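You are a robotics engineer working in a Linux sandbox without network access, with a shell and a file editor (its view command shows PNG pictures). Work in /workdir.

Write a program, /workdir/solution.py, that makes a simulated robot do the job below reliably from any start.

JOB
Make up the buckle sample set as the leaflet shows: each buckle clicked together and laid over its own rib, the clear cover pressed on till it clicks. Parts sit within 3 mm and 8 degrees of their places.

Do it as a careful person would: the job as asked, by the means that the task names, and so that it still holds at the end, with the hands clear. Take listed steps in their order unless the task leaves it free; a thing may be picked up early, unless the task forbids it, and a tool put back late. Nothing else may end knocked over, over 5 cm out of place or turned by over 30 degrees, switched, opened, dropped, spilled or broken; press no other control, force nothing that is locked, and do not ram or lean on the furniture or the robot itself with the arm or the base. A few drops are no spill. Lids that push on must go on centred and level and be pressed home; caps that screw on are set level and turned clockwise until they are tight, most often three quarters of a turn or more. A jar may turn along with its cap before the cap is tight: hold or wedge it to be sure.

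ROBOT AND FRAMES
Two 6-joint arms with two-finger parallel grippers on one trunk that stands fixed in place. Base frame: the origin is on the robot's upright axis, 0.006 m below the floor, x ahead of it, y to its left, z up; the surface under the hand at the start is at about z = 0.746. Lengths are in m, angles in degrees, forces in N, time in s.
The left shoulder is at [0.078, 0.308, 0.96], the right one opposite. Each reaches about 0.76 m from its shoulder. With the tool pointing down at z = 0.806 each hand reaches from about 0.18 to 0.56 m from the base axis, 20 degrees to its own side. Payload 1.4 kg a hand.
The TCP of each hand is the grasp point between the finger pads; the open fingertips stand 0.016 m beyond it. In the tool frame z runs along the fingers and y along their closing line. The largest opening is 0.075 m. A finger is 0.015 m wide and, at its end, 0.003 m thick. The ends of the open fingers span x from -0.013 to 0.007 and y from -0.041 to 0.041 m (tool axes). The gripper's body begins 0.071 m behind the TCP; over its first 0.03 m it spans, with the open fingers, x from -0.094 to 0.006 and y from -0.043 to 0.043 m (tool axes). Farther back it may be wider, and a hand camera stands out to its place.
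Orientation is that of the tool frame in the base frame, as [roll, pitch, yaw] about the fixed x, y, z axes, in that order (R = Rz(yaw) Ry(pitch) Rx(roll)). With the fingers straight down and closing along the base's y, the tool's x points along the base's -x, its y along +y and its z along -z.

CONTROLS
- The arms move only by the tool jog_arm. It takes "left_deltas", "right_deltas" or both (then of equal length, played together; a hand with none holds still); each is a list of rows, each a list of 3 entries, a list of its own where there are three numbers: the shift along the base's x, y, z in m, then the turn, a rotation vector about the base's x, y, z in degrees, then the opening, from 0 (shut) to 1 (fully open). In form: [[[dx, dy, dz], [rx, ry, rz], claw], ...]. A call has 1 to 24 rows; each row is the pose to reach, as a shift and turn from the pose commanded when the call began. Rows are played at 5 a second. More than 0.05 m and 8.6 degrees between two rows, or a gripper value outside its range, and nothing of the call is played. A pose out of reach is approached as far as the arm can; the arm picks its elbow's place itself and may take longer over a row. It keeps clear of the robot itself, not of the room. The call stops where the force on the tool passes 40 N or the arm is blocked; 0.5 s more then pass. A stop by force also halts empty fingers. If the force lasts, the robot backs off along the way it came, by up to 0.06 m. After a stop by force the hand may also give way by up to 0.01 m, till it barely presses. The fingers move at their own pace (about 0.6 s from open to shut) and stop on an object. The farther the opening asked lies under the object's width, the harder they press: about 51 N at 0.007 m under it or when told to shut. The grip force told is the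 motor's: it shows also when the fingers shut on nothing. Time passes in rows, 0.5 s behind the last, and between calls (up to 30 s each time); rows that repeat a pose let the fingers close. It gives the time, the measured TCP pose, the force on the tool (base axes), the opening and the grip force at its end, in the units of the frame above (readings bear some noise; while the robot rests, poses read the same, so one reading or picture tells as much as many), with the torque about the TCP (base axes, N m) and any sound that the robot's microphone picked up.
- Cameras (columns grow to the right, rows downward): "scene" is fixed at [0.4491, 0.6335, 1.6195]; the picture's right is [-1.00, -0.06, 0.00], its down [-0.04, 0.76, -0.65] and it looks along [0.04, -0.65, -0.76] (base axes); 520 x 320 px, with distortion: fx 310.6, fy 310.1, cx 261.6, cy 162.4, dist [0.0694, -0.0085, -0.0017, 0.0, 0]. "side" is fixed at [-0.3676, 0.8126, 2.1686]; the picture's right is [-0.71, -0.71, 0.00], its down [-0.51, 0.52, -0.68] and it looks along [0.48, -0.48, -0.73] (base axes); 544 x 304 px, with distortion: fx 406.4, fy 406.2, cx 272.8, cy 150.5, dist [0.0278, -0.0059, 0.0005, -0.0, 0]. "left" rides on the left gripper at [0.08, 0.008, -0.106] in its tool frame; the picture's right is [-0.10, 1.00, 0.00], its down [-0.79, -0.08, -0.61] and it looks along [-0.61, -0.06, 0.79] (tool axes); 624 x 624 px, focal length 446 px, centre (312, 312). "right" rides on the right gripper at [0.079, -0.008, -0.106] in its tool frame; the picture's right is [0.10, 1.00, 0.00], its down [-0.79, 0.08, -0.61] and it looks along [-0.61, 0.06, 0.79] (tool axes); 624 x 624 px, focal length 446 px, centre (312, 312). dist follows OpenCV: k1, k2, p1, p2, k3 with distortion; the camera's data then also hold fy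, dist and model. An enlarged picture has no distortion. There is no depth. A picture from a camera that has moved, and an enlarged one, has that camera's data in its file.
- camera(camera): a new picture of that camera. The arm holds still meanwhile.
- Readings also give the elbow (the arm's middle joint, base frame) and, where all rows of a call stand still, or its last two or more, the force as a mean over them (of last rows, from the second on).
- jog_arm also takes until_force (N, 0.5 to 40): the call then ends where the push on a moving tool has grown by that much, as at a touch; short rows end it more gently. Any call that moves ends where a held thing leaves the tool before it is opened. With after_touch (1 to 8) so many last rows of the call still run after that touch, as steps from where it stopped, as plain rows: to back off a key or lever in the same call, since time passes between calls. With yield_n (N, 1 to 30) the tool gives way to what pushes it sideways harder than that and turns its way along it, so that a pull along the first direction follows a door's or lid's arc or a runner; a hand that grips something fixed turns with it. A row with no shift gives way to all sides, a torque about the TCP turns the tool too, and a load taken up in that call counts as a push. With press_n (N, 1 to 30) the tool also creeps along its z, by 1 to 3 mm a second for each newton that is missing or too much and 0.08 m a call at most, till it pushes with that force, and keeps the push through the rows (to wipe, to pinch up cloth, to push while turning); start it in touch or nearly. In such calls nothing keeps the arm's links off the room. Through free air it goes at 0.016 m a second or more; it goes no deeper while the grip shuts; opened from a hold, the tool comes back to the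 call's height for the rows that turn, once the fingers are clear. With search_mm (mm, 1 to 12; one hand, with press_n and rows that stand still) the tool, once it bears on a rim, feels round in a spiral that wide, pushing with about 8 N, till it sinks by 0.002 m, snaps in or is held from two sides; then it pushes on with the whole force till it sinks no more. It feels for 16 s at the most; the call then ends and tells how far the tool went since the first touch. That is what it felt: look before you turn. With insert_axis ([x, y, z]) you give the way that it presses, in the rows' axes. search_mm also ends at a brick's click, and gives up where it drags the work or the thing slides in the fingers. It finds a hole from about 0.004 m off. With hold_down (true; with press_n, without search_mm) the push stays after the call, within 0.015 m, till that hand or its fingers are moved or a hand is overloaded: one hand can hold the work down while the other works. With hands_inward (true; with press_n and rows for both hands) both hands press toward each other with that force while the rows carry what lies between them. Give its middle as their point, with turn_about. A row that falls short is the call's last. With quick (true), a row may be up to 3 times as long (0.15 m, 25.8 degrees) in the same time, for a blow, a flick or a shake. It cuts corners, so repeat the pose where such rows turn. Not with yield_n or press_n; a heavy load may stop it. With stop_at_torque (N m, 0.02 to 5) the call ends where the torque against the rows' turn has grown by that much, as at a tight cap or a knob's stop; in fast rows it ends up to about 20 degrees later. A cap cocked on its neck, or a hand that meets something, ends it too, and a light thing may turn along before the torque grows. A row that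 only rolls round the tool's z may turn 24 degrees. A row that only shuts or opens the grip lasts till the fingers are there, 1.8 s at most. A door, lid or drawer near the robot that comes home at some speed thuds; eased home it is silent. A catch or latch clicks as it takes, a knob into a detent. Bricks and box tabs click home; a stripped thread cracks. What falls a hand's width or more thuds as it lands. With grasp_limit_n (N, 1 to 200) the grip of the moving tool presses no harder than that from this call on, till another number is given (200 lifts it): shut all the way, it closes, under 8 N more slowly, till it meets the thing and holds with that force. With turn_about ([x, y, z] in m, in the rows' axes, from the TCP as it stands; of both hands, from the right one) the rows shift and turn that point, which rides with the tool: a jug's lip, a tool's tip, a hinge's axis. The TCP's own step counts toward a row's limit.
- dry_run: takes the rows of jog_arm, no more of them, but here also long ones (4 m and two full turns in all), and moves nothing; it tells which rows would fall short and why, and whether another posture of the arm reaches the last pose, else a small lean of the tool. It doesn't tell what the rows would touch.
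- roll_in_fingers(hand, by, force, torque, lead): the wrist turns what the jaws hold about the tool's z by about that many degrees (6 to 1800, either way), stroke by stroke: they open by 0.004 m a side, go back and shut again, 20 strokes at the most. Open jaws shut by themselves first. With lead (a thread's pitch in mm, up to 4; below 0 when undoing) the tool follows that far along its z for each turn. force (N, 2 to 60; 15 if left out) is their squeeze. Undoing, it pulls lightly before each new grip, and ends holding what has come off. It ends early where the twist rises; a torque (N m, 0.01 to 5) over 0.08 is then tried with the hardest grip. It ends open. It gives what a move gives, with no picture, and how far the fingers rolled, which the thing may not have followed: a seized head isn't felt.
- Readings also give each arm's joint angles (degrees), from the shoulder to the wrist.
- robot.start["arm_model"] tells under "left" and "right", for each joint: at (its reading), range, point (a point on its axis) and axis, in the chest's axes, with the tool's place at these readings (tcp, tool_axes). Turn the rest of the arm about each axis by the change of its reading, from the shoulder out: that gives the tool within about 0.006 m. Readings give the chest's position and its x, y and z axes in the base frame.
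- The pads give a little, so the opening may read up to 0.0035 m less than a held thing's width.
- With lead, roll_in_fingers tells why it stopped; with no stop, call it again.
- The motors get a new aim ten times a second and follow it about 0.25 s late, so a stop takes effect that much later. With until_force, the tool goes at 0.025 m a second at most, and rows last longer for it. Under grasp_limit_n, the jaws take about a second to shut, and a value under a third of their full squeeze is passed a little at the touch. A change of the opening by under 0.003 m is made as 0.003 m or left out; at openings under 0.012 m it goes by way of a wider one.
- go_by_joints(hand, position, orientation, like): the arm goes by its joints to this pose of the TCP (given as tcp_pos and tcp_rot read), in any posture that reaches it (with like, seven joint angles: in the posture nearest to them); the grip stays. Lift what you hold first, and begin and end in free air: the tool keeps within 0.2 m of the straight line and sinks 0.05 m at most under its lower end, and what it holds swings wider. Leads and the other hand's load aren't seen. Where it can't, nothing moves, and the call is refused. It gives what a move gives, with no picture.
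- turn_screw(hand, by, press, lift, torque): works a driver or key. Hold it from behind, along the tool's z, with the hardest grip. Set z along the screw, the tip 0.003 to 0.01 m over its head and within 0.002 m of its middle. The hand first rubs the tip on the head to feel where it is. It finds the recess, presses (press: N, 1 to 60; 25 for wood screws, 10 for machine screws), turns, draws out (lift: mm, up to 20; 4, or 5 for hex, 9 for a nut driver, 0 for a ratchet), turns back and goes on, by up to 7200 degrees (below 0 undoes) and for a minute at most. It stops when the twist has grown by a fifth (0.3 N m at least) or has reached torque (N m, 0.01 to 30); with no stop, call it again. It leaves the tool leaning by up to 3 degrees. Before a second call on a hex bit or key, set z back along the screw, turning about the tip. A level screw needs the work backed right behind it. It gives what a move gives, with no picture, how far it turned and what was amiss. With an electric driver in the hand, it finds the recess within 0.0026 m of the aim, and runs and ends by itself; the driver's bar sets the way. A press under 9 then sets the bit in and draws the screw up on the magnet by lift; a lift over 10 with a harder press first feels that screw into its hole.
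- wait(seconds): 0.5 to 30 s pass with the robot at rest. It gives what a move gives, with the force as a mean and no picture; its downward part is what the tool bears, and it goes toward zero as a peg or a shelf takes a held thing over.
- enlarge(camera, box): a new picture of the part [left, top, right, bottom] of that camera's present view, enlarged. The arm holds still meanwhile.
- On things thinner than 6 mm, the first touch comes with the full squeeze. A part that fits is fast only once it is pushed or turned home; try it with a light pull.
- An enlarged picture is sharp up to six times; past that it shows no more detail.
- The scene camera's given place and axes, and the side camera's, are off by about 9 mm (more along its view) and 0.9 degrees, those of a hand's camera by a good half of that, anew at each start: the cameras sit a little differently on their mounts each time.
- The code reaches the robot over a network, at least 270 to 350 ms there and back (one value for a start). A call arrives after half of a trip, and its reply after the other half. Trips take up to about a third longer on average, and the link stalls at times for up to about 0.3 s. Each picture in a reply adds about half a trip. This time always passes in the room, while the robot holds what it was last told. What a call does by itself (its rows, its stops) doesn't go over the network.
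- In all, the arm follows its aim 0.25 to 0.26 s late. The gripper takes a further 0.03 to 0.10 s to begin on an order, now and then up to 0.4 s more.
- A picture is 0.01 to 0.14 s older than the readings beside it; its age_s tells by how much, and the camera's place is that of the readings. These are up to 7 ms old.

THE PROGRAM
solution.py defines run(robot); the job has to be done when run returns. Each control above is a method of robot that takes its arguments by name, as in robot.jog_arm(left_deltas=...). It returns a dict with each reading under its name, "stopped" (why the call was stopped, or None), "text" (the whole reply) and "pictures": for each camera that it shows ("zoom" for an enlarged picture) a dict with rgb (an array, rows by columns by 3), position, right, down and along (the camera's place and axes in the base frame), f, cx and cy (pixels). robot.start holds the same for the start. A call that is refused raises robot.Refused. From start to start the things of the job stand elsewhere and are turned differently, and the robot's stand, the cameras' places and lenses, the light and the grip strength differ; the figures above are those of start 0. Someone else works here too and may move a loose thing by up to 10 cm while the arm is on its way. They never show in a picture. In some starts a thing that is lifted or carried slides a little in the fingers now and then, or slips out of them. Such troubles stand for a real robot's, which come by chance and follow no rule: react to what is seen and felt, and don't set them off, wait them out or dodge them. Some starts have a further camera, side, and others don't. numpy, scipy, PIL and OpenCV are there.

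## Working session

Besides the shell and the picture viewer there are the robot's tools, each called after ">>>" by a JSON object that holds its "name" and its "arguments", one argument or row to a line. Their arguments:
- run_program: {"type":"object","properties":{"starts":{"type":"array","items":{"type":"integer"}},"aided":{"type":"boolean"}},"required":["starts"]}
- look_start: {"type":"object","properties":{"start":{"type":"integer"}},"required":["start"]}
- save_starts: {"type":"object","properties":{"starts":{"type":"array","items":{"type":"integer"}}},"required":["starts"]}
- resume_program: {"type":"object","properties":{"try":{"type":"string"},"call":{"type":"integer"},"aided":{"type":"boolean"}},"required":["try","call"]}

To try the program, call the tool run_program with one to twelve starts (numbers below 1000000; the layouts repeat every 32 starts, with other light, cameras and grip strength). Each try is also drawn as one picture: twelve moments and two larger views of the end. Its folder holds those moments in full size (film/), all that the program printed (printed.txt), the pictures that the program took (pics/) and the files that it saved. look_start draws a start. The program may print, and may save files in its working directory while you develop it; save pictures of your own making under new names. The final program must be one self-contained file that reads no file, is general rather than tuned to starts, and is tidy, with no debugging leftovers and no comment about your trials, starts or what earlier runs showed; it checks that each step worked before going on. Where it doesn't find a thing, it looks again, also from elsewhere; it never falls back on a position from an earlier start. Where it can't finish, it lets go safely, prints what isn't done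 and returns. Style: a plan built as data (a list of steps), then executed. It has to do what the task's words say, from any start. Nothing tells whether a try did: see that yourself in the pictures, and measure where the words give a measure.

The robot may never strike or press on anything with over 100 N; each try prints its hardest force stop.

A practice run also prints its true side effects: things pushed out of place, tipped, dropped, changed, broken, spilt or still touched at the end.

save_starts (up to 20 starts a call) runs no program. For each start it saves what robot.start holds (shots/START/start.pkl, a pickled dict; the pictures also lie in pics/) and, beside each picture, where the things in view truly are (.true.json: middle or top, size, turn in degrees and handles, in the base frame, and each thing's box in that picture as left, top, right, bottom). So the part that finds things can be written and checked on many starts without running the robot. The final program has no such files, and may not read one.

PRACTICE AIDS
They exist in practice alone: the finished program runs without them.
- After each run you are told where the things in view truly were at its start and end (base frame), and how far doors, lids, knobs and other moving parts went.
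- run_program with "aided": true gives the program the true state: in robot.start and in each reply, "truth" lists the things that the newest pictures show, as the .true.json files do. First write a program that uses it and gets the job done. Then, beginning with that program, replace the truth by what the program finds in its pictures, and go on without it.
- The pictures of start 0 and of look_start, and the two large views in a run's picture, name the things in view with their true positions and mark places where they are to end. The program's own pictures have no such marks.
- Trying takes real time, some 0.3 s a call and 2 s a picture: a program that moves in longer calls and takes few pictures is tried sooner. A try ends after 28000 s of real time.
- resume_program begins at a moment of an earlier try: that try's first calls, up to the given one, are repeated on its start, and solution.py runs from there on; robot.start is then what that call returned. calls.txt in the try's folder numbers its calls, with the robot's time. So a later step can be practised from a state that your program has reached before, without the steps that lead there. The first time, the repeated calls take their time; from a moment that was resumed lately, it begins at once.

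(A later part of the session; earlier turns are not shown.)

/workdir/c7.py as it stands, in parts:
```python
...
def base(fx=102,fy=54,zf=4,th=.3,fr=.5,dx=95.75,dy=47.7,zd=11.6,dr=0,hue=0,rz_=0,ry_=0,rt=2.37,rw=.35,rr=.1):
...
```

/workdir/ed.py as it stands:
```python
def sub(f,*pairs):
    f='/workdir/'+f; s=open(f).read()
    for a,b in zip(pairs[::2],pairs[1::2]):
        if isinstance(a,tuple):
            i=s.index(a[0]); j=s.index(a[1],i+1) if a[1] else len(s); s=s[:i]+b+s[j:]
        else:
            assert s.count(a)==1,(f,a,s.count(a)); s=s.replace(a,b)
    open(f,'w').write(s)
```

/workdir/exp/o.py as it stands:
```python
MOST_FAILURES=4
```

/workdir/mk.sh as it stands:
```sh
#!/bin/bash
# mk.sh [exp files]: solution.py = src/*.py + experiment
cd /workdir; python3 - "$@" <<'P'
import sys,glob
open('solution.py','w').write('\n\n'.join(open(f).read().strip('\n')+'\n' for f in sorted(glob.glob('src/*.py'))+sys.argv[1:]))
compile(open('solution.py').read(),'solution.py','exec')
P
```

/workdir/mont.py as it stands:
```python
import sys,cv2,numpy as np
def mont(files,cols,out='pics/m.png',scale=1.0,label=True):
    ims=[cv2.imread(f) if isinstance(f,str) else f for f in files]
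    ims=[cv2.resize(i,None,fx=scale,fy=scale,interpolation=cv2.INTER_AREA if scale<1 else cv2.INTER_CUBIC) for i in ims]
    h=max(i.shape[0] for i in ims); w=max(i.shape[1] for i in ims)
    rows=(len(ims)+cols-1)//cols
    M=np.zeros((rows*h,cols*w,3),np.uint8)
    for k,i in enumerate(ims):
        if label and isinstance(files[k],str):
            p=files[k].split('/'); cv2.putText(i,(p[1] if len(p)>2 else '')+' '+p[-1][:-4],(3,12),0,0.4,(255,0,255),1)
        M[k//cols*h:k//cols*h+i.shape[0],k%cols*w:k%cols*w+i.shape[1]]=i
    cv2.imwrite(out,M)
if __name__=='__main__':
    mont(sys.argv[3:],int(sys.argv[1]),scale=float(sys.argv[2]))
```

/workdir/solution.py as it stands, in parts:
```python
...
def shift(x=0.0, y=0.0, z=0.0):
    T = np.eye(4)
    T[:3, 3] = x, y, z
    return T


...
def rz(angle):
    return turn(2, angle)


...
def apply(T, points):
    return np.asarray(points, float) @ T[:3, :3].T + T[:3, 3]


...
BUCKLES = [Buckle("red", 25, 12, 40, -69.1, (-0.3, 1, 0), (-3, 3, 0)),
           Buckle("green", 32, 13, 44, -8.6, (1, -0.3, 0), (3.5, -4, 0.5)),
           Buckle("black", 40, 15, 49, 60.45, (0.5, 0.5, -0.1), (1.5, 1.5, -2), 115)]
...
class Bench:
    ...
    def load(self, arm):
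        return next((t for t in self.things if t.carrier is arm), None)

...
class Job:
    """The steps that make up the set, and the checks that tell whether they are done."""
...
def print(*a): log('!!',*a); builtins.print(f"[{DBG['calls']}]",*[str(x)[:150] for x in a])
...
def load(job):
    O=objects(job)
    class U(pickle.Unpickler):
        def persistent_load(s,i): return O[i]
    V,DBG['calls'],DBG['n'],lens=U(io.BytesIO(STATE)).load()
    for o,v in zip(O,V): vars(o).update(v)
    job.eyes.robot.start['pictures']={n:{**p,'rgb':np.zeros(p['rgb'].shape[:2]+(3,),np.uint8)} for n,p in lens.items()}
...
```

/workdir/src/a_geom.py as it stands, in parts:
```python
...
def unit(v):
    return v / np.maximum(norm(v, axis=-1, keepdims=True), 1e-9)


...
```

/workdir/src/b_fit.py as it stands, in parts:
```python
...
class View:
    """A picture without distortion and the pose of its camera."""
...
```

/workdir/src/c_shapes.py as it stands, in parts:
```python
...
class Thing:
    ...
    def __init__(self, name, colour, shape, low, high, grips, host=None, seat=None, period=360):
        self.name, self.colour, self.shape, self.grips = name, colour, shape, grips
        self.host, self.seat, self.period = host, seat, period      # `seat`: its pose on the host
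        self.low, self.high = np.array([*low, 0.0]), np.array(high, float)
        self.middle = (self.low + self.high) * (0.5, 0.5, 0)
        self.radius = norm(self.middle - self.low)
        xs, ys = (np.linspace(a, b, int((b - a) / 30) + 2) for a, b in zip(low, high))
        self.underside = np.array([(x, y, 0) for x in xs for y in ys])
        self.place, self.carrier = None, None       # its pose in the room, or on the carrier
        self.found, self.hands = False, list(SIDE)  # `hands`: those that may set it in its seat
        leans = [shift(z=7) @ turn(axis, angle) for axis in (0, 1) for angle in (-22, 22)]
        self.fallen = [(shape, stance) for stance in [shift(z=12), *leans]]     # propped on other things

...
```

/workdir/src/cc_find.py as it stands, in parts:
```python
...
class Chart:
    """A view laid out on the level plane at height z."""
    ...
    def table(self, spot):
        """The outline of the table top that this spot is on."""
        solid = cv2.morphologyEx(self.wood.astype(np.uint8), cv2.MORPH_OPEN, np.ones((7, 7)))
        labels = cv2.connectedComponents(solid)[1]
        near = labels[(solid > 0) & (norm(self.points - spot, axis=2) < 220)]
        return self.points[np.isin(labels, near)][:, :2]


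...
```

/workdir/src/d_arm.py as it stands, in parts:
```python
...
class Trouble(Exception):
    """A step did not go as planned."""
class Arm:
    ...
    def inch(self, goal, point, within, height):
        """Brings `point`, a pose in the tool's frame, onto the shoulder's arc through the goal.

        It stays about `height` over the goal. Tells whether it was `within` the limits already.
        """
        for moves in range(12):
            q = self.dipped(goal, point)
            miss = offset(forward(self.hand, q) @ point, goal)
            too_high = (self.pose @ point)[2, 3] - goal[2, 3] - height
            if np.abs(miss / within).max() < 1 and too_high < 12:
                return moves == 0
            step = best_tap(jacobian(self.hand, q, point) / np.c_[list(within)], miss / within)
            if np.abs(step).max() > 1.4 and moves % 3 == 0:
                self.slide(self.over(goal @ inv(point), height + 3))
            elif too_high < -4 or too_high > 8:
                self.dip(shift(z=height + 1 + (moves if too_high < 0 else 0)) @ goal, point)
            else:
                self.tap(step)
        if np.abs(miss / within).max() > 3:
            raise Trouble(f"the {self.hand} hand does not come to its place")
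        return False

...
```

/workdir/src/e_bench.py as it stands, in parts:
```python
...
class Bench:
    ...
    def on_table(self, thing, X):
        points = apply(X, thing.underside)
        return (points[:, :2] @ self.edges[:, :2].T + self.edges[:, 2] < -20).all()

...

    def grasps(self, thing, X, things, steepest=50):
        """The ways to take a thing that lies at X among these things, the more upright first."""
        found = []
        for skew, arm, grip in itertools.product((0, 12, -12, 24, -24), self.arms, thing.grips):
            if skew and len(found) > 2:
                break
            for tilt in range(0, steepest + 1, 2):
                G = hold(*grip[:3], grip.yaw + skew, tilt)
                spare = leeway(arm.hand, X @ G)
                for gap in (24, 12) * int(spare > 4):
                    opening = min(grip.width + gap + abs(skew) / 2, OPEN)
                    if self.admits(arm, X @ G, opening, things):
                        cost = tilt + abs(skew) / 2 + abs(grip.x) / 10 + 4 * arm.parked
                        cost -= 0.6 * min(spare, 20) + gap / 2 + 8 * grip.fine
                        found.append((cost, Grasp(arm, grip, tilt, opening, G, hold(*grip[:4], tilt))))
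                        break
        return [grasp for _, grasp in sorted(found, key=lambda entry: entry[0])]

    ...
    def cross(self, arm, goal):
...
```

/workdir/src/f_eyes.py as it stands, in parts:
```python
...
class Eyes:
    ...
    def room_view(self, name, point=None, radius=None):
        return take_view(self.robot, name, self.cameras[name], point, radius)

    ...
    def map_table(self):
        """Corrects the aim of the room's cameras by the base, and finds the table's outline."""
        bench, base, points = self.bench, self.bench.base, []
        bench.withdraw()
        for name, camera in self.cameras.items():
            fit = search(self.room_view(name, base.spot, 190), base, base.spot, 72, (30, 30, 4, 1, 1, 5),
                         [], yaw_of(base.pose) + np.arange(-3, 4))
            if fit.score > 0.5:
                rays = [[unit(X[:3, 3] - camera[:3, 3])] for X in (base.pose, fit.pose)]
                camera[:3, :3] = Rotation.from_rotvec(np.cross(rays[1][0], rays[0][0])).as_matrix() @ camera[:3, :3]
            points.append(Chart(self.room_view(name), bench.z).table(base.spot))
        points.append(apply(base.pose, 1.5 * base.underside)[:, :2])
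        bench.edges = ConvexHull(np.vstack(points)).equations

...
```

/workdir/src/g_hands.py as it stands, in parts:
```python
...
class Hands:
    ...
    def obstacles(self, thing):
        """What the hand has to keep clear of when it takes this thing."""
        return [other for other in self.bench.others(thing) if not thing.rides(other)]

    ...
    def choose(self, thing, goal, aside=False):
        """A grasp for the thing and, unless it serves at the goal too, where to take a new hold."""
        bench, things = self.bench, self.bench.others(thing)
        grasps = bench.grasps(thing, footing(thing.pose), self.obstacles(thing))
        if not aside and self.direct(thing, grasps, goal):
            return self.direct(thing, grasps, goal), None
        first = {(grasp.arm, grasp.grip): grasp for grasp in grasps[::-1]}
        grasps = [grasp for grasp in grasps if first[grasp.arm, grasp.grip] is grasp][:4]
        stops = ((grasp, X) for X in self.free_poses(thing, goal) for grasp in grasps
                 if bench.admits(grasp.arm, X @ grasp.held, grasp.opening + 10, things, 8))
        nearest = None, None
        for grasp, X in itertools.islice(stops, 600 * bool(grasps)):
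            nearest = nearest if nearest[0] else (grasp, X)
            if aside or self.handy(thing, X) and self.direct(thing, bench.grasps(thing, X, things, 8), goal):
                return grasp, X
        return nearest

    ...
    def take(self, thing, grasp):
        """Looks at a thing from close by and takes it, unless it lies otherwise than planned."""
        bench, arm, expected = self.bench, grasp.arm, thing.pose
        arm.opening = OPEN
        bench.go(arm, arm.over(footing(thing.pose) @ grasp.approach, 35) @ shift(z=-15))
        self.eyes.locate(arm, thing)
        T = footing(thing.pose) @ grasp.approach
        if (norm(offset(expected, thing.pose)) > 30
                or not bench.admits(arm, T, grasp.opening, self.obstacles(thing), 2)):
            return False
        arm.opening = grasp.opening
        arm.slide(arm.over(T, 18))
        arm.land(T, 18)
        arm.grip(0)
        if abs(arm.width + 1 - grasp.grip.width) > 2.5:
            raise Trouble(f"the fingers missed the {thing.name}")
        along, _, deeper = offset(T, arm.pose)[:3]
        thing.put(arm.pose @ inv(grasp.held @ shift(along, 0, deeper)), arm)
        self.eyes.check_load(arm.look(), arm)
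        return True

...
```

```bash
cd /workdir; awk -F'[][ ]+' '$2>=268' runs/039_start38/log.txt | cut -c1-200; echo; awk -F'[][ ]+' '$2>=118 && $2<=146' runs/039_start38/log.txt | cut -c1-200; tail -22 runs/039_start58/log.txt | cut -c1-160
```

```text
[268  644]   locate r v084 base:1.00/283 green housing:0.98/98 green tongue:0.94/131 seat[ 0.17 30.44  0.26  0.5  -0.   -0.13]
[270  651]   land [-0.56  2.18  3.51] [ 0.3  -0.32 -0.4 ] F [-1.3 -1.5  2. ]
[271  653]    < jog_arm ['heard: snap']
[271  653]    grip 50.0
[273  657] STEP line up the black tongue cpu 53
[273  657]   choose black tongue ('right', 'yaw', 90, 'x', 0, 'tilt', 50, 75.0, array([ 406., -149., -109.]))
[276  665]   locate r v085 black tongue:0.85/210 [ 709.8 -411.1   -1.1  -37.     0.7]
[283  686]   land [-0.71  1.52  0.04] [0.42 0.65 0.12] F [-3.6 -0.2  1. ]
[284  688]    grip 53.6
[284  688]   take width 53.6 49
[284  688] !! line up the black tongue: the fingers missed the black tongue
[284  688] STEP let go safely cpu 55
[286  693] STEP line up the black tongue cpu 55
[286  693]   choose black tongue ('right', 'yaw', 90, 'x', 0, 'tilt', 50, 75.0, array([ 406., -149., -109.]))
[288  695]   locate r v086 black tongue:0.79/185 [ 710.5 -410.7   -0.6  -40.     0.6]
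[297  725]   land [-2.    2.86 -1.6 ] [ 0.92  1.03 -0.15] F [-3.4  1.  -0.4]
[298  727]    grip 54.0
[298  727]   take width 54.0 49
[298  727] !! line up the black tongue: the fingers missed the black tongue
[298  727] STEP let go safely cpu 62
[300  731] STEP line up the black tongue cpu 63
[300  731]   choose black tongue ('right', 'yaw', 90, 'x', 0, 'tilt', 50, 75.0, array([ 406., -149., -109.]))
[302  734]   locate r v087 black tongue:0.82/197 [ 709.6 -407.2   -0.7  -41.5    0.8]
[305  742]   land [-1.09  0.97 -1.94] [0.19 0.48 0.15] F [-4.3  1.3  0.9]
[306  744]    grip 54.0
[306  744]   take width 54.0 49
[306  744] !! line up the black tongue: the fingers missed the black tongue
[306  744] STEP let go safely cpu 63
[308  748] STEP line up the black tongue cpu 63
[308  748]   choose black tongue ('right', 'yaw', 90, 'x', 0, 'tilt', 50, 75.0, array([ 406., -149., -109.]))
[310  750]   locate r v088 black tongue:0.81/167 [ 709.5 -406.8   -1.1  -41.9    0.8]
[313  766]   land [-2.56  1.72 -1.33] [0.45 0.47 0.18] F [ 1.3 -1.7  3.6]
[314  768]    grip 54.4
[314  768]   take width 54.4 49
[314  768] !! line up the black tongue: the fingers missed the black tongue
[314  768] STEP let go safely cpu 70
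[316  772] STEP take the hands away cpu 70
[318  779] !! Not done: line up the black tongue; push the black tongue in; click the black buckle shut; check the buckles; press the cover on
[318  779] END real 805 cpu 70

[120  288]   watch v047 base:1.00/179 green housing:1.00/124 seat[-0.23  3.38 19.35  1.22 -0.37 -0.3 ] B [ 359.6    2.6   -0.6 -133.8    0.1]
[122  292]   watch v048 base:0.99/190 green housing:1.00/98 seat[-0.06 -2.28 11.34 -0.26 -0.34 -0.25] B [ 359.5    2.7   -2.1 -133.9    0.2]
[124  296]   watch v049 base:0.99/189 green housing:1.00/124 seat[-0.17 -0.2  15.97  0.48 -0.28 -0.24] B [ 359.8    2.1   -0.2 -133.9    0.1]
[128  305]   watch v050 base:1.00/173 green housing:1.00/124 seat[ 0.01  2.66 15.9   1.01 -0.23  0.12] B [ 359.3    2.6   -0.4 -133.8    0.1]
[140  334] !! lay the green housing over its rib: the left hand does not come to its place
[140  334] STEP let go safely cpu 30
[141  336]    grip 40.3
[146  351] STEP lay the green housing over its rib cpu 30
[146  351]   choose green housing ('left', 'yaw', 90, 'x', 0, 'tilt', 0, 65.0, None)
[ 64  117]     base [524.1 115.    0.   41.4   0. ]
[ 64  117]     red housing [385.9 319.7   0.3  -4.1   0.6]
[ 64  117]     green housing [508.  354.8  -0.4 -56.9   1.2]
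[ 64  117]     black housing [252.8 424.2   1.4 -65.9   0.8]
[ 64  117]     red tongue [561.2 -20.1  -0.3 -72.9   0.8]
[ 64  117]     green tongue [733.2 100.9  -0.5 -24.2   0.6]
[ 64  117]     black tongue [ 786.2 -112.8   -0.4  -34.6    1. ]
[ 64  117]     cover [641.  261.4   0.4 136.8   0.8]
[ 64  117] STEP draw the base near cpu 37
[ 64  117] !! draw the base near: there is no room to work in
[ 64  117] STEP let go safely cpu 38
[ 64  117] STEP draw the base near cpu 38
[ 64  117] !! draw the base near: there is no room to work in
[ 64  117] STEP let go safely cpu 40
[ 64  117] STEP draw the base near cpu 40
[ 64  117] !! draw the base near: there is no room to work in
[ 64  117] STEP let go safely cpu 42
[ 64  117] STEP draw the base near cpu 42
[ 64  117] !! draw the base near: there is no room to work in
[ 64  117] STEP let go safely cpu 44
[ 64  117] !! Not done: draw the base near; lay the red housing over its rib; lay the green housing over its rib; lay the black housing over its rib; line up th
[ 64  117] END real 175 cpu 44
```

```bash
cd /workdir && python3 mont.py 2 0.8 runs/039_start38/v085.jpg runs/039_start38/v088.jpg; cat tp.py; cat > t31.py <<'P'
import sys,pickle,io,types,numpy as np
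from solution import *
def state(run,call,st=0):
    R=types.SimpleNamespace(start=pickle.load(open(f'shots/{st}/start.pkl','rb'))); job=Job(R)
    O=[job,job.bench,job.eyes,job.hands,*job.bench.arms,*job.bench.things,job.bench.site,*BUCKLES]
    class U(pickle.Unpickler):
        def persistent_load(s,i): return O[i]
    V=U(open(f'runs/{run}/state_{call}.pkl','rb')).load()[0]
    for o,v in zip(O,V): vars(o).update(v)
    return job
P
./mk.sh; python3 - <<'P'
from t31 import *
np.set_printoptions(precision=2,suppress=True)
job=state('039_start58',64); b=job.bench
print(b.edges)
X=shift(365,10,b.z)@rz(-130); pts=apply(X,b.base.underside); print((pts[:,:2]@b.edges[:,:2].T+b.edges[:,2]).max(0))
P
ls runs/039_start58/pics | head -50 | tr '\n' ' '
```

```text
import pickle,sys,numpy as np
np.set_printoptions(precision=2,suppress=True,linewidth=200,floatmode='fixed',sign=' ')
def taps(d):
    f=open(d+'/taps.pkl','rb')
    while 1:
        try: yield pickle.load(f)
        except EOFError: return
if __name__=='__main__':
  for t in taps('runs/'+sys.argv[1]):
    if int(sys.argv[2])<=t['call']<=int(sys.argv[3]): print(t['call'],t['moves'],f"h{t['too_high']:.0f}",t['miss'].round(1).tolist(),' '.join(f"j{j+1}:{t['step'][j]:.2f}/{t['th'][j]:.1f}>{t['went'][j]:.2f}" for j in range(6) if t['step'][j] or abs(t['went'][j])>.1))
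[[  -1.      0.    150.  ]
 [   0.65   -0.76 -753.68]
 [  -0.45    0.89 -551.86]
 [   1.     -0.   -898.  ]
 [  -0.      1.   -696.  ]
 [  -0.98   -0.19  220.49]
 [  -0.62   -0.78   86.83]
 [   0.     -1.   -412.  ]
 [   0.89    0.45 -883.69]
 [   0.9     0.44 -882.75]
 [   0.66    0.75 -925.46]
 [   0.71    0.71 -926.31]
 [  -0.9    -0.43  220.84]
 [  -0.95   -0.32  223.26]
 [  -0.66   -0.75  110.44]
 [  -0.68   -0.73  121.19]
 [  -0.71   -0.71  134.35]
 [  -0.89   -0.45  216.45]
 [  -0.8    -0.6   174.4 ]]
[-108.07 -454.09 -616.04 -426.07 -573.15  -26.81  -45.75 -309.15 -437.69
 -436.18 -571.99 -554.83    1.75  -11.    -34.34  -29.3   -24.5     0.58
  -12.  ]
000_left.json 000_left.png 000_right.json 000_right.png 000_scene.json 000_scene.png 000_side.json 000_side.png 009_scene.json 009_scene.png 010_zoom.json 010_zoom.png 011_zoom.json 011_zoom.png 012_zoom.json 012_zoom.png 013_zoom.json 013_zoom.png 014_zoom.json 014_zoom.png 016_zoom.json 016_zoom.png 017_side.json 017_side.png 018_zoom.json 018_zoom.png 019_zoom.json 019_zoom.png 021_zoom.json 021_zoom.png 022_zoom.json 022_zoom.png 023_zoom.json 023_zoom.png 024_zoom.json 024_zoom.png 028_left.json 028_left.png 029_zoom.json 029_zoom.png 033_left.json 033_left.png 036_left.json 036_left.png 039_left.json 039_left.png 042_left.json 042_left.png 048_right.json 048_right.png 
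```

View /workdir/pics/m.png

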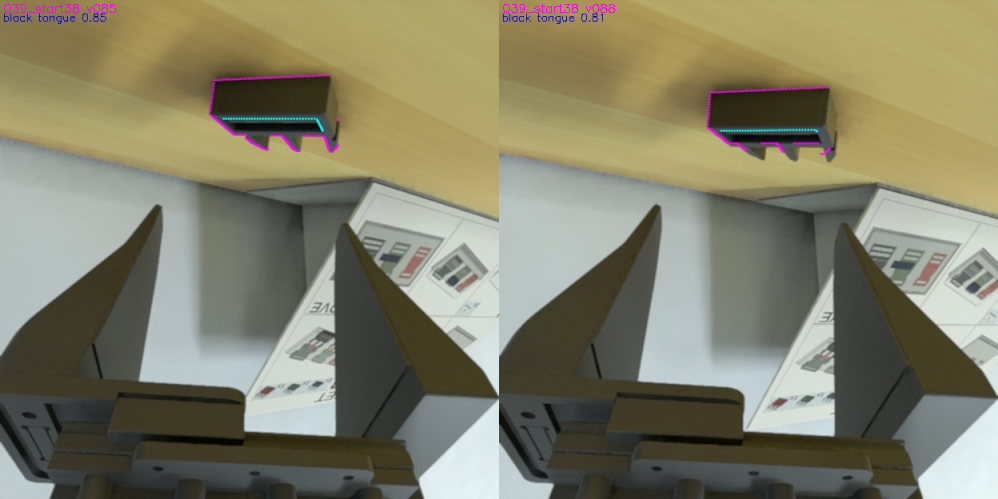

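```bash
cd /workdir && ls runs/039_start58/pics | grep -E 'scene|side' | tr '\n' ' '; python3 - <<'P'
from t31 import *
import json,glob
job=state('039_start58',64); b=job.bench
ims=[]
for name in ('scene','side'):
    f=sorted(glob.glob(f'runs/039_start58/pics/*_{name}.png'))[-1]; p=json.load(open(f[:-3]+'json')); p['rgb']=cv2.imread(f)[...,::-1]
    print(f,p.keys())
    try: v=View(p)
    except Exception as e: print(e); continue
    v.camera=job.eyes.cameras[name]
    c=Chart(v,b.z); im=c.rgb[...,::-1].astype(np.uint8).copy()
    pts=c.table(b.base.spot); m=np.zeros(im.shape[:2],bool); m[((pts[:,1]+780)/4).astype(int),((pts[:,0]-150)/4).astype(int)]=1
    im2=im.copy(); im2[m]=(0,200,0)
    for q in apply(shift(365,10,0)@rz(-130),b.base.underside):
        for i in(im,im2): cv2.circle(i,(int((q[0]-150)/4),int((q[1]+780)/4)),1,(0,0,255),-1)
    ims+=[im,im2]
cv2.imwrite('pics/m.png',cv2.resize(np.hstack(ims)[::-1],None,fx=1.6,fy=1.6))
P
```

```text
000_scene.json 000_scene.png 000_side.json 000_side.png 009_scene.json 009_scene.png 017_side.json 017_side.png 062_scene.json 062_scene.png 064_side.json 064_side.png 065_scene.json 065_scene.png 081_side.json 081_side.png runs/039_start58/pics/065_scene.png dict_keys(['position', 'right', 'down', 'along', 'f', 'cx', 'cy', 'fy', 'dist', 'model', 'age_s', 'rgb'])
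runs/039_start58/pics/081_side.png dict_keys(['position', 'right', 'down', 'along', 'f', 'cx', 'cy', 'fy', 'dist', 'model', 'age_s', 'rgb'])
```

View /workdir/pics/m.png

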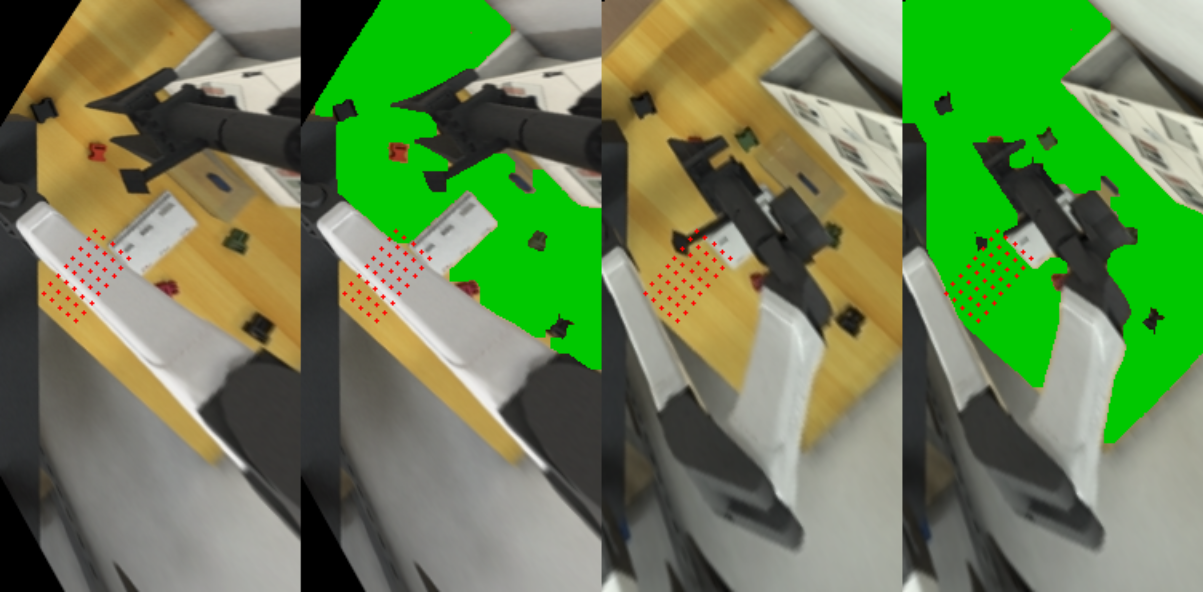

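```bash
cd /workdir && sed -n 1,90p src/b_fit.py; python3 tp.py 039_start38 118 141
```

```text
# ---------------------------------------------------------------- pictures and edge fitting

GRAZING = 0.22                                      # a face seen flatter than this mirrors the room


class View:
    """A picture without distortion and the pose of its camera."""

    def __init__(self, picture, camera=None, screens=()):
        self.rgb = picture["rgb"].astype(np.float32)
        self.f = picture["f"]
        self.centre = np.array([picture["cx"], picture["cy"]]) - 0.5
        self.camera = camera_pose(picture) if camera is None else camera
        self.eye = self.camera[:3, 3]
        self.size = np.array(self.rgb.shape[1::-1])
        self.screens = list(screens)                # (solids, pose) of what hides the room
        if picture.get("dist") is not None:
            K = np.array([[self.f, 0, self.centre[0]], [0, self.f, self.centre[1]], [0, 0, 1]])
            lens = K.copy()
            lens[1, 1] = picture.get("fy", self.f)
            self.rgb = cv2.undistort(self.rgb, lens, np.array(picture["dist"], float), None, K)

    def bare(self):
        """The same view with nothing marked as hidden."""
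        view = copy.copy(self)
        view.screens = []
        return view

    def project(self, points):
        c = (np.asarray(points) - self.eye) @ self.camera[:3, :3]
        return self.centre + self.f * c[..., :2] / np.maximum(c[..., 2:], 1)

    def on_plane(self, pixels, z):
        flat = (np.asarray(pixels, float) - self.centre) / self.f
        rays = np.concatenate([flat, np.ones_like(flat[..., :1])], -1) @ self.camera[:3, :3].T
        return self.eye + rays * (z - self.eye[2]) / np.minimum(rays[..., 2:], -1e-3)

    def box(self, point, radius):
        """The part of the picture that shows `radius` mm round a point."""
        half = self.size / 2 * min(2 * radius * self.f / norm(point - self.eye) / self.size.min(), 1)
        middle = np.clip(self.project(point), half, self.size - half)
        return [int(round(v)) for v in np.r_[middle - half, middle + half]]

    def shows(self, points, screens=(), border=4):
        pixels = self.project(points)
        seen = ((pixels > border) & (pixels < self.size - 1 - border)).all(1)
        for solids, X in self.screens + list(screens):
            back = inv(X)
            seen &= ~crossed(solids, apply(back, self.eye), apply(back, points), -1.2, 10)
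        return seen


def camera_pose(picture):
    axes = np.column_stack([picture["right"], picture["down"], picture["along"]])
    return pose(Rotation.from_matrix(axes).as_matrix(), 1000 * np.array(picture["position"]))


def take_view(robot, name, camera, point=None, radius=None, screens=()):
    """A new view; with a point, enlarged so that it shows `radius` mm round it."""
    if point is None:
        picture = robot.camera(camera=name)["pictures"][name]
    else:
        box = View(robot.start["pictures"][name], camera).box(point, radius)
        picture = robot.enlarge(camera=name, box=box)["pictures"]["zoom"]
    return View(picture, camera, screens)


def sample(image, pixels):
    pixels = pixels.astype(np.float32)
    return cv2.remap(image, pixels[..., 0], pixels[..., 1], cv2.INTER_LINEAR,
                     borderMode=cv2.BORDER_REPLICATE)


def hull(points):
    return np.unique(ConvexHull(points).equations.round(4), axis=0)


def prism(polygon, z0, z1):
    return hull([(x, y, z) for x, y in polygon for z in (z0, z1)])


def rect(x0, x1, y0, y1):
    return [(x0, y0), (x1, y0), (x1, y1), (x0, y1)]


def mirrored(points):
    return [(-x, y) for x, y in points[::-1]]


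def crossed(solids, eye, points, shrink, reach):
118 3 h2 [-0.4, 1.1, 0.0, 0.2, 0.4, -0.1] j4:-0.22/1.9>-0.51 j6:0.26/1.5>0.40
119 4 h2 [0.1, -1.5, 0.0, -0.5, 0.4, 0.3] j3:0.00/1.6>0.10 j4:0.30/2.3>0.28
125 0 h-2 [0.1, 2.3, 0.0, 0.2, 0.3, 0.2] j4:-0.44/1.6>0.08 j6:-0.15/2.1>-0.10
126 1 h-2 [0.2, 2.9, 0.0, 0.3, 0.3, 0.1] j4:-0.57/1.9>-0.37 j6:-0.19/2.2>0.00
127 2 h-3 [0.3, 0.9, -0.0, -0.1, 0.3, 0.1] j4:-0.17/2.1>-0.14 j6:-0.23/2.4>-0.30
129 0 h-2 [-0.0, -0.6, 0.0, -0.3, 0.2, -0.1] j4:0.13/2.3>0.04
130 1 h-2 [0.6, -0.7, -0.0, -0.3, 0.2, -0.1] j3:0.00/1.6>0.45 j4:0.14/2.5>0.37 j5:-0.19/2.1>-0.30
131 2 h-4 [0.4, 3.1, 0.0, 0.4, 0.6, -0.2] j3:0.00/1.6>0.42 j4:-0.60/2.1>-0.51 j6:-0.19/2.4>-0.20
133 4 h-2 [1.5, 4.4, 0.0, 0.3, 0.6, -0.6] j1:-0.47/1.5>-0.19 j4:-0.86/2.2>-1.01 j5:0.60/1.8>0.40
134 5 h-3 [1.4, -0.3, 0.0, -0.9, 0.1, -0.4] j3:0.00/1.6>0.40 j4:0.00/2.0>-0.11 j5:-0.44/2.0>-0.40
136 7 h8 [0.2, 0.8, -0.0, -0.8, 0.5, -0.4] j4:-0.16/2.0>0.02
137 8 h8 [0.3, 1.0, -0.0, -0.7, 0.5, -0.4] j4:-0.19/2.2>-0.51
138 9 h7 [0.3, -1.6, 0.0, -1.3, 0.5, -0.4] j4:0.32/2.3>0.40
139 10 h7 [0.4, 0.8, -0.0, -0.8, 0.5, -0.4] j3:-0.19/1.6>0.20 j5:-0.11/2.0>-0.01
140 11 h6 [0.1, 1.6, -0.0, -0.7, 0.5, -0.4] j3:-0.38/1.9>0.07
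```

```bash
cd /workdir && python3 - <<'P'
from ed import sub
sub('src/b_fit.py',('    def on_plane','    def box'),'')
sub('src/d_arm.py','np.abs(miss / within).max() > 3:','np.abs(miss / within).max() > 4:')
sub('src/f_eyes.py',('                rays = [[unit','        points.append(apply(base.pose, 1.5'),'''                axis = np.cross(*(unit(X[:3, 3] - camera[:3, 3]) for X in (fit.pose, base.pose)))
                camera[:3, :3] = Rotation.from_rotvec(axis).as_matrix() @ camera[:3, :3]
            for view in (View(self.robot.start["pictures"][name], camera), self.room_view(name)):
                points.append(Chart(view, bench.z).table(base.spot))
''')
sub('src/e_bench.py','''        points = apply(X, thing.underside)
        return (points[:, :2] @''','''        points = apply(X, 0.8 * thing.underside + 0.2 * thing.middle)
        return (points[:, :2] @''',
'def grasps(self, thing, X, things, steepest=50):','def grasps(self, thing, X, things, steepest):',
'(0, 12, -12, 24, -24)','(0, 12, -12)')
sub('src/c_shapes.py','''        leans = [shift''','''        self.steepest = 50                          # how far the hand may tilt to take it
        leans = [shift''')
sub('src/g_hands.py','self.obstacles(thing))\n        if not aside','self.obstacles(thing), thing.steepest)\n        if not aside',
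'''            raise Trouble(f"the fingers missed''','''            thing.steepest = min(thing.steepest, grasp.tilt - 8 if grasp.tilt > 30 else 50)
            raise Trouble(f"the fingers missed''')
P
./mk.sh; time python3 plan.py
```

```text
0 l2 [ 365.    0. -135.] l16 l0 l22>l0 r4 r0 r34>r0 r48>r0 llllll 2
1 l0 [ 355.    0. -130.] l0 l6 l36>r0 r0 r0 r0 r28>r0 llllll 2
2 l0 [ 365.    0. -135.] l38>l8 l0 l10 r0 r0 r36>r0 r36>r0 llllll 2
3 l0 [ 365.    0. -135.] l12 l0 l38>l8 r0 r0 r28>r0 l48>r0 llllll 2
4 l0 [ 355.    0. -135.] l0 l0 l22>l0 r0 r16 r8 l30>r0 llllll 2
5 r0 [ 365.    0. -135.] l0 l32>l8 l32>l8 r0 r0 r0 r24>r0 llllll 2
6 aside:red housing:0 r0 [ 365.    0. -135.] l0 l4 l44>l8 r0 r0 DRAG35/120,r16 l46>r0 llllll 2
7 r0 [ 365.    0. -130.] l16 l28>l8 l0 r0 r16 r4 r0 llllll 2
8 r0 [ 365.    0. -135.] l8 l8 l44>r0 r0 r0 r16 r24>r0 llllll 2
9 l0 [ 365.    0. -130.] l22>l8 l0 l28>l0 r0 r0 r22>r0 r38>r0 llllll 2
10 r0 [ 365.    0. -135.] l0 l0 l0 r0 r4 r36>r0 r34>r0 llllll 2
11 r0 [ 365.    0. -135.] l12 l0 l16 r0 r40>r0 r30>r0 r50>r0 llllll 2
12 aside:red housing:0 r0 [ 365.    0. -130.] l0 l0 l28>l8 r0 r0 r0 l50>r0 llllll 2
13 l0 [ 365.    0. -135.] l0 l0 l30>l8 r0 r0 r14 r32>r0 llllll 2
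14 r0 [ 335.  -30. -145.] l16 l46>r0 l0 r0 r0 r6 r26>r0 llllll 2
15 r0 [ 335.  -30. -145.] l8 l16 l0 r16 r0 r20>r0 r36>r0 llllll 2
16 l0 [ 335.  -30. -145.] l4 l14 l26>l0 r16 r0 r14>r0 r34>r0 llllll 2
17 l2 [ 365.    0. -135.] l8 l0 l2 r0 r12 r0 r44>r0 llllll 2
18 r0 [ 355.  -10. -145.] l2 l0 l16 r0 r0 r2 r34>r0 llllll 2
19 r0 [ 355.  -10. -135.] r30>r6 l0 l34>l2 r0 r0 r8 r40>r0 llllll 2
20 r0 [ 365.    0. -130.] l16 l38>r8 l50>l8 r0 r0 r22>r0 r30>r0 llllll 2
21 r0 [ 365.    0. -135.] r40>r6 l0>l8 l6 r8 r0 r6 r22>r0 llllll 2
22 r0 [ 365.    0. -130.] r22>r0 l2 l0 r0 r0 r14 r32>r0 llllll 2
23 r0 [ 365.    0. -135.] r26>r6 r0 l20>r0 r0 r30>r0 r0 r48>r0 llllll 2
24 aside:red housing:0 r0 [ 365.    0. -135.] l0 l26>l8 l0 r0 r0 r0 r40>r0 llllll 2
25 l0 [ 365.    0. -130.] l48>l8 l12 l50>l8 r0 r0 r0 r38>r0 llllll 2
26 l0 [ 365.    0. -130.] l0 l2>l0 l0>l0 r22>r2 DRAG45/120,r50>r8 DRAG60/120,r42>r0 l38>r0 llllll 3
27 aside:red housing:0 r0 [ 365.    0. -135.] l0 l0 l36>l8 r0 r26>r0 r0 r42>r0 llllll 2
28 r0 [ 365.    0. -135.] l16 l0 l26>l8 r0 r0 r14 r48>r0 llllll 2
29 r0 [ 355.    0. -130.] l0 l2 l0 r0 r0 r10 l30>r0 llllll 2
30 l0 [ 365.    0. -135.] l16 l14 l0 r0 r6 r0 r38>r0 llllll 2
31 l0 [ 365.    0. -135.] l26>l8 l2 l0 r0 r0 r16 r42>r0 llllll 2
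real	1m14.127s
user	1m13.964s
sys	0m0.133s
```

```bash
cd /workdir && python3 - <<'P'
from ed import sub
sub('src/g_hands.py','''            thing.steepest = min(thing.steepest, grasp.tilt - 8 if grasp.tilt > 30 else 50)
''','''            if grasp.tilt > 30:
                thing.steepest = grasp.tilt - 8
''')
P
./mk.sh; python3 lint.py | grep -v foreign; ./mk.sh exp/o.py exp/trace.py
```

```text
ARITY 768 re.search('heard.*(snap|click)', reply['text'])
unbound {'trouble'}
unused ['run']
long [1121, 1273, 1307, 1408, 1732, 1739]
```

>>> {"name": "run_program", "arguments": {
  "starts": [38,58,52,53,54,55,56,57]
}}

```text
start 38: the program ran to its end; ended at 897 s after 351 calls; force stops 0; side effects: none; picture: runs/040_start38/film.png
truly, at the start (base frame, m): grey sample base middle [0.554, -0.072, 0.762], turned -173.0 degrees; red buckle housing middle [0.43, 0.06, 0.755], turned -90.0 degrees; green buckle housing middle [0.514, 0.188, 0.756], turned -100.0 degrees; black buckle housing middle [0.7, 0.302, 0.757], turned -97.0 degrees; red buckle tongue middle [0.496, -0.276, 0.755], turned -99.0 degrees; green buckle tongue middle [0.464, -0.199, 0.756], turned -85.0 degrees; black buckle tongue middle [0.716, -0.414, 0.757], turned -38.0 degrees; clear sample cover middle [0.686, 0.126, 0.773], turned -88.0 degrees
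truly, at the end (base frame, m): grey sample base middle [0.381, -0.013, 0.762], turned -138.0 degrees; red buckle housing middle [0.443, 0.022, 0.767], turned -137.0 degrees; green buckle housing middle [0.399, -0.021, 0.768], turned -137.0 degrees; black buckle housing middle [0.35, -0.069, 0.769], turned -137.0 degrees; red buckle tongue middle [0.428, 0.037, 0.767], turned -137.0 degrees; green buckle tongue middle [0.385, -0.005, 0.768], turned -137.0 degrees; black buckle tongue middle [0.336, -0.054, 0.769], turned -137.0 degrees; clear sample cover middle [0.381, -0.013, 0.777], turned -138.0 degrees
[202] line up the green tongue: the green tongue is not where it was
[351] The set is made up.

start 58: the program ran to its end; ended at 785 s after 333 calls; force stops 1, the hardest at 40 N; side effects: none; picture: runs/040_start58/film.png
truly, at the start (base frame, m): grey sample base middle [0.524, 0.119, 0.75], turned 42.0 degrees; red buckle housing middle [0.387, 0.324, 0.744], turned -5.0 degrees; green buckle housing middle [0.516, 0.343, 0.744], turned -57.0 degrees; black buckle housing middle [0.256, 0.429, 0.745], turned -66.0 degrees; red buckle tongue middle [0.559, -0.016, 0.744], turned -73.0 degrees; green buckle tongue middle [0.731, 0.102, 0.744], turned -25.0 degrees; black buckle tongue middle [0.784, -0.114, 0.745], turned -35.0 degrees; clear sample cover middle [0.641, 0.263, 0.761], turned -44.0 degrees
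truly, at the end (base frame, m): grey sample base middle [0.363, 0.009, 0.75], turned -138.0 degrees; red buckle housing middle [0.426, 0.044, 0.756], turned -139.0 degrees; green buckle housing middle [0.381, 0.001, 0.756], turned -138.0 degrees; black buckle housing middle [0.218, 0.425, 0.745], turned -70.0 degrees; red buckle tongue middle [0.559, -0.016, 0.744], turned -73.0 degrees; green buckle tongue middle [0.731, 0.102, 0.744], turned -25.0 degrees; black buckle tongue middle [0.784, -0.114, 0.745], turned -35.0 degrees; clear sample cover middle [0.641, 0.263, 0.761], turned -44.0 degrees; parts bin for barrels middle [0.112, -0.69, 0.659], turned -131.0 degrees
[135] lay the red housing over its rib: the left hand does not come to its place
[219] lay the green housing over its rib: the left hand does not come to its place
[302] lay the black housing over its rib: the fingers missed the black housing
[310] lay the black housing over its rib: stopped in row 13 (left hand): the force on the tool passed its limit at 40 N (the readings are from after the sto
[325] lay the black housing over its rib: the fingers missed the black housing
[329] lay the black housing over its rib: there is no way to take the black housing
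[333] Not done: lay the black housing over its rib; line up the red tongue; push the red tongue in; click the red buckle shut; line up the green tongue; pus

start 52: the program ran to its end; ended at 826 s after 338 calls; force stops 0; side effects: none; picture: runs/040_start52/film.png
truly, at the start (base frame, m): grey sample base middle [0.487, -0.066, 0.743], turned 71.0 degrees; red buckle housing middle [0.553, 0.103, 0.736], turned -114.0 degrees; green buckle housing middle [0.63, 0.084, 0.737], turned -93.0 degrees; black buckle housing middle [0.695, 0.255, 0.738], turned -58.0 degrees; red buckle tongue middle [0.517, -0.349, 0.736], turned -79.0 degrees; green buckle tongue middle [0.497, -0.254, 0.737], turned -84.0 degrees; black buckle tongue middle [0.592, -0.444, 0.738], turned -45.0 degrees; clear sample cover middle [0.647, -0.228, 0.754], turned -92.0 degrees
truly, at the end (base frame, m): grey sample base middle [0.369, -0.015, 0.743], turned -132.0 degrees; red buckle housing middle [0.427, 0.026, 0.748], turned -132.0 degrees; green buckle housing middle [0.388, -0.021, 0.749], turned -132.0 degrees; black buckle housing middle [0.343, -0.074, 0.75], turned -132.0 degrees; red buckle tongue middle [0.412, 0.04, 0.748], turned -132.0 degrees; green buckle tongue middle [0.372, -0.007, 0.749], turned -132.0 degrees; black buckle tongue middle [0.328, -0.059, 0.75], turned -132.0 degrees; clear sample cover middle [0.369, -0.015, 0.758], turned -132.0 degrees
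[338] The set is made up.

start 53: the program ran to its end; ended at 758 s after 306 calls; force stops 0; side effects: none; picture: runs/040_start53/film.png
truly, at the start (base frame, m): grey sample base middle [0.422, -0.083, 0.753], turned 144.0 degrees; red buckle housing middle [0.611, -0.019, 0.746], turned -81.0 degrees; green buckle housing middle [0.58, 0.152, 0.747], turned -81.0 degrees; black buckle housing middle [0.535, 0.235, 0.748], turned -101.0 degrees; red buckle tongue middle [0.565, -0.406, 0.746], turned -115.0 degrees; green buckle tongue middle [0.47, -0.289, 0.747], turned -122.0 degrees; black buckle tongue middle [0.539, -0.475, 0.748], turned -88.0 degrees; clear sample cover middle [0.616, -0.244, 0.764], turned 89.0 degrees
truly, at the end (base frame, m): grey sample base middle [0.374, -0.019, 0.753], turned -139.0 degrees; red buckle housing middle [0.436, 0.014, 0.758], turned -139.0 degrees; green buckle housing middle [0.392, -0.027, 0.759], turned -140.0 degrees; black buckle housing middle [0.342, -0.074, 0.76], turned -140.0 degrees; red buckle tongue middle [0.422, 0.03, 0.758], turned -139.0 degrees; green buckle tongue middle [0.378, -0.01, 0.759], turned -140.0 degrees; black buckle tongue middle [0.328, -0.058, 0.76], turned -140.0 degrees; clear sample cover middle [0.374, -0.019, 0.768], turned -139.0 degrees
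[306] The set is made up.

start 54: the program ran to its end; ended at 772 s after 314 calls; force stops 0; side effects: none; picture: runs/040_start54/film.png
truly, at the start (base frame, m): grey sample base middle [0.43, -0.159, 0.758], turned -4.0 degrees; red buckle housing middle [0.522, 0.005, 0.752], turned -76.0 degrees; green buckle housing middle [0.51, 0.2, 0.752], turned -113.0 degrees; black buckle housing middle [0.472, 0.299, 0.753], turned -87.0 degrees; red buckle tongue middle [0.458, -0.367, 0.752], turned -103.0 degrees; green buckle tongue middle [0.407, -0.274, 0.752], turned -81.0 degrees; black buckle tongue middle [0.595, -0.35, 0.753], turned -64.0 degrees; clear sample cover middle [0.623, -0.083, 0.769], turned -86.0 degrees
truly, at the end (base frame, m): grey sample base middle [0.361, -0.01, 0.758], turned -140.0 degrees; red buckle housing middle [0.424, 0.022, 0.764], turned -140.0 degrees; green buckle housing middle [0.379, -0.018, 0.764], turned -141.0 degrees; black buckle housing middle [0.328, -0.065, 0.765], turned -139.0 degrees; red buckle tongue middle [0.41, 0.038, 0.764], turned -140.0 degrees; green buckle tongue middle [0.366, -0.002, 0.764], turned -141.0 degrees; black buckle tongue middle [0.314, -0.049, 0.765], turned -139.0 degrees; clear sample cover middle [0.361, -0.01, 0.774], turned 40.0 degrees
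[314] The set is made up.

start 55: the program ran to its end; ended at 1304 s after 508 calls; force stops 0; side effects: none; picture: runs/040_start55/film.png
truly, at the start (base frame, m): grey sample base middle [0.343, -0.132, 0.747], turned -105.0 degrees; red buckle housing middle [0.571, -0.05, 0.74], turned -80.0 degrees; green buckle housing middle [0.474, -0.095, 0.741], turned -113.0 degrees; black buckle housing middle [0.565, 0.114, 0.742], turned -96.0 degrees; red buckle tongue middle [0.387, -0.532, 0.74], turned -82.0 degrees; green buckle tongue middle [0.655, -0.402, 0.741], turned -123.0 degrees; black buckle tongue middle [0.415, -0.639, 0.742], turned -70.0 degrees; clear sample cover middle [0.684, -0.131, 0.758], turned 74.0 degrees
truly, at the end (base frame, m): grey sample base middle [0.39, -0.084, 0.747], turned -166.0 degrees; red buckle housing middle [0.461, -0.082, 0.752], turned -166.0 degrees; green buckle housing middle [0.403, -0.1, 0.753], turned -166.0 degrees; black buckle housing middle [0.337, -0.118, 0.754], turned -166.0 degrees; red buckle tongue middle [0.456, -0.062, 0.752], turned -166.0 degrees; green buckle tongue middle [0.398, -0.079, 0.753], turned -166.0 degrees; black buckle tongue middle [0.38, -0.211, 0.742], turned -165.0 degrees; clear sample cover middle [0.684, -0.131, 0.758], turned 74.0 degrees
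[298] line up the black tongue: the fingers missed the black tongue
[314] line up the black tongue: the black tongue is not where it was
[411] line up the black tongue: the black tongue could not be brought within reach
[505] line up the black tongue: the black tongue could not be brought within reach
[508] Not done: line up the black tongue; push the black tongue in; click the black buckle shut; check the buckles; press the cover on

start 56: the program ran to its end; ended at 784 s after 319 calls; force stops 0; side effects: none; picture: runs/040_start56/film.png
truly, at the start (base frame, m): grey sample base middle [0.473, -0.1, 0.746], turned -49.0 degrees; red buckle housing middle [0.446, 0.064, 0.74], turned -55.0 degrees; green buckle housing middle [0.614, 0.186, 0.74], turned -87.0 degrees; black buckle housing middle [0.451, 0.183, 0.741], turned -109.0 degrees; red buckle tongue middle [0.396, -0.378, 0.74], turned -89.0 degrees; green buckle tongue middle [0.456, -0.286, 0.74], turned -57.0 degrees; black buckle tongue middle [0.452, -0.456, 0.741], turned -111.0 degrees; clear sample cover middle [0.656, -0.114, 0.757], turned -93.0 degrees
truly, at the end (base frame, m): grey sample base middle [0.38, 0.0, 0.746], turned -132.0 degrees; red buckle housing middle [0.439, 0.041, 0.752], turned -132.0 degrees; green buckle housing middle [0.4, -0.005, 0.752], turned -133.0 degrees; black buckle housing middle [0.355, -0.058, 0.753], turned -132.0 degrees; red buckle tongue middle [0.423, 0.055, 0.752], turned -132.0 degrees; green buckle tongue middle [0.384, 0.009, 0.752], turned -133.0 degrees; black buckle tongue middle [0.339, -0.044, 0.753], turned -132.0 degrees; clear sample cover middle [0.38, 0.0, 0.761], turned -132.0 degrees
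[76] lay the red housing over its rib: the fingers missed the red housing
[319] The set is made up.

start 57: the program ran to its end; ended at 746 s after 320 calls; force stops 0; side effects: none; picture: runs/040_start57/film.png
truly, at the start (base frame, m): grey sample base middle [0.365, -0.048, 0.748], turned 126.0 degrees; red buckle housing middle [0.664, 0.039, 0.741], turned -48.0 degrees; green buckle housing middle [0.543, 0.158, 0.742], turned -132.0 degrees; black buckle housing middle [0.688, 0.158, 0.743], turned -73.0 degrees; red buckle tongue middle [0.521, -0.358, 0.741], turned -136.0 degrees; green buckle tongue middle [0.403, -0.241, 0.742], turned -109.0 degrees; black buckle tongue middle [0.438, -0.48, 0.743], turned -84.0 degrees; clear sample cover middle [0.615, -0.12, 0.759], turned 58.0 degrees
truly, at the end (base frame, m): grey sample base middle [0.39, -0.006, 0.748], turned -131.0 degrees; red buckle housing middle [0.448, 0.035, 0.753], turned -131.0 degrees; green buckle housing middle [0.409, -0.011, 0.754], turned -131.0 degrees; black buckle housing middle [0.366, -0.066, 0.755], turned -131.0 degrees; red buckle tongue middle [0.431, 0.049, 0.753], turned -131.0 degrees; green buckle tongue middle [0.393, 0.003, 0.754], turned -131.0 degrees; black buckle tongue middle [0.35, -0.052, 0.755], turned -131.0 degrees; clear sample cover middle [0.39, -0.006, 0.763], turned 49.0 degrees
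[320] The set is made up.
```

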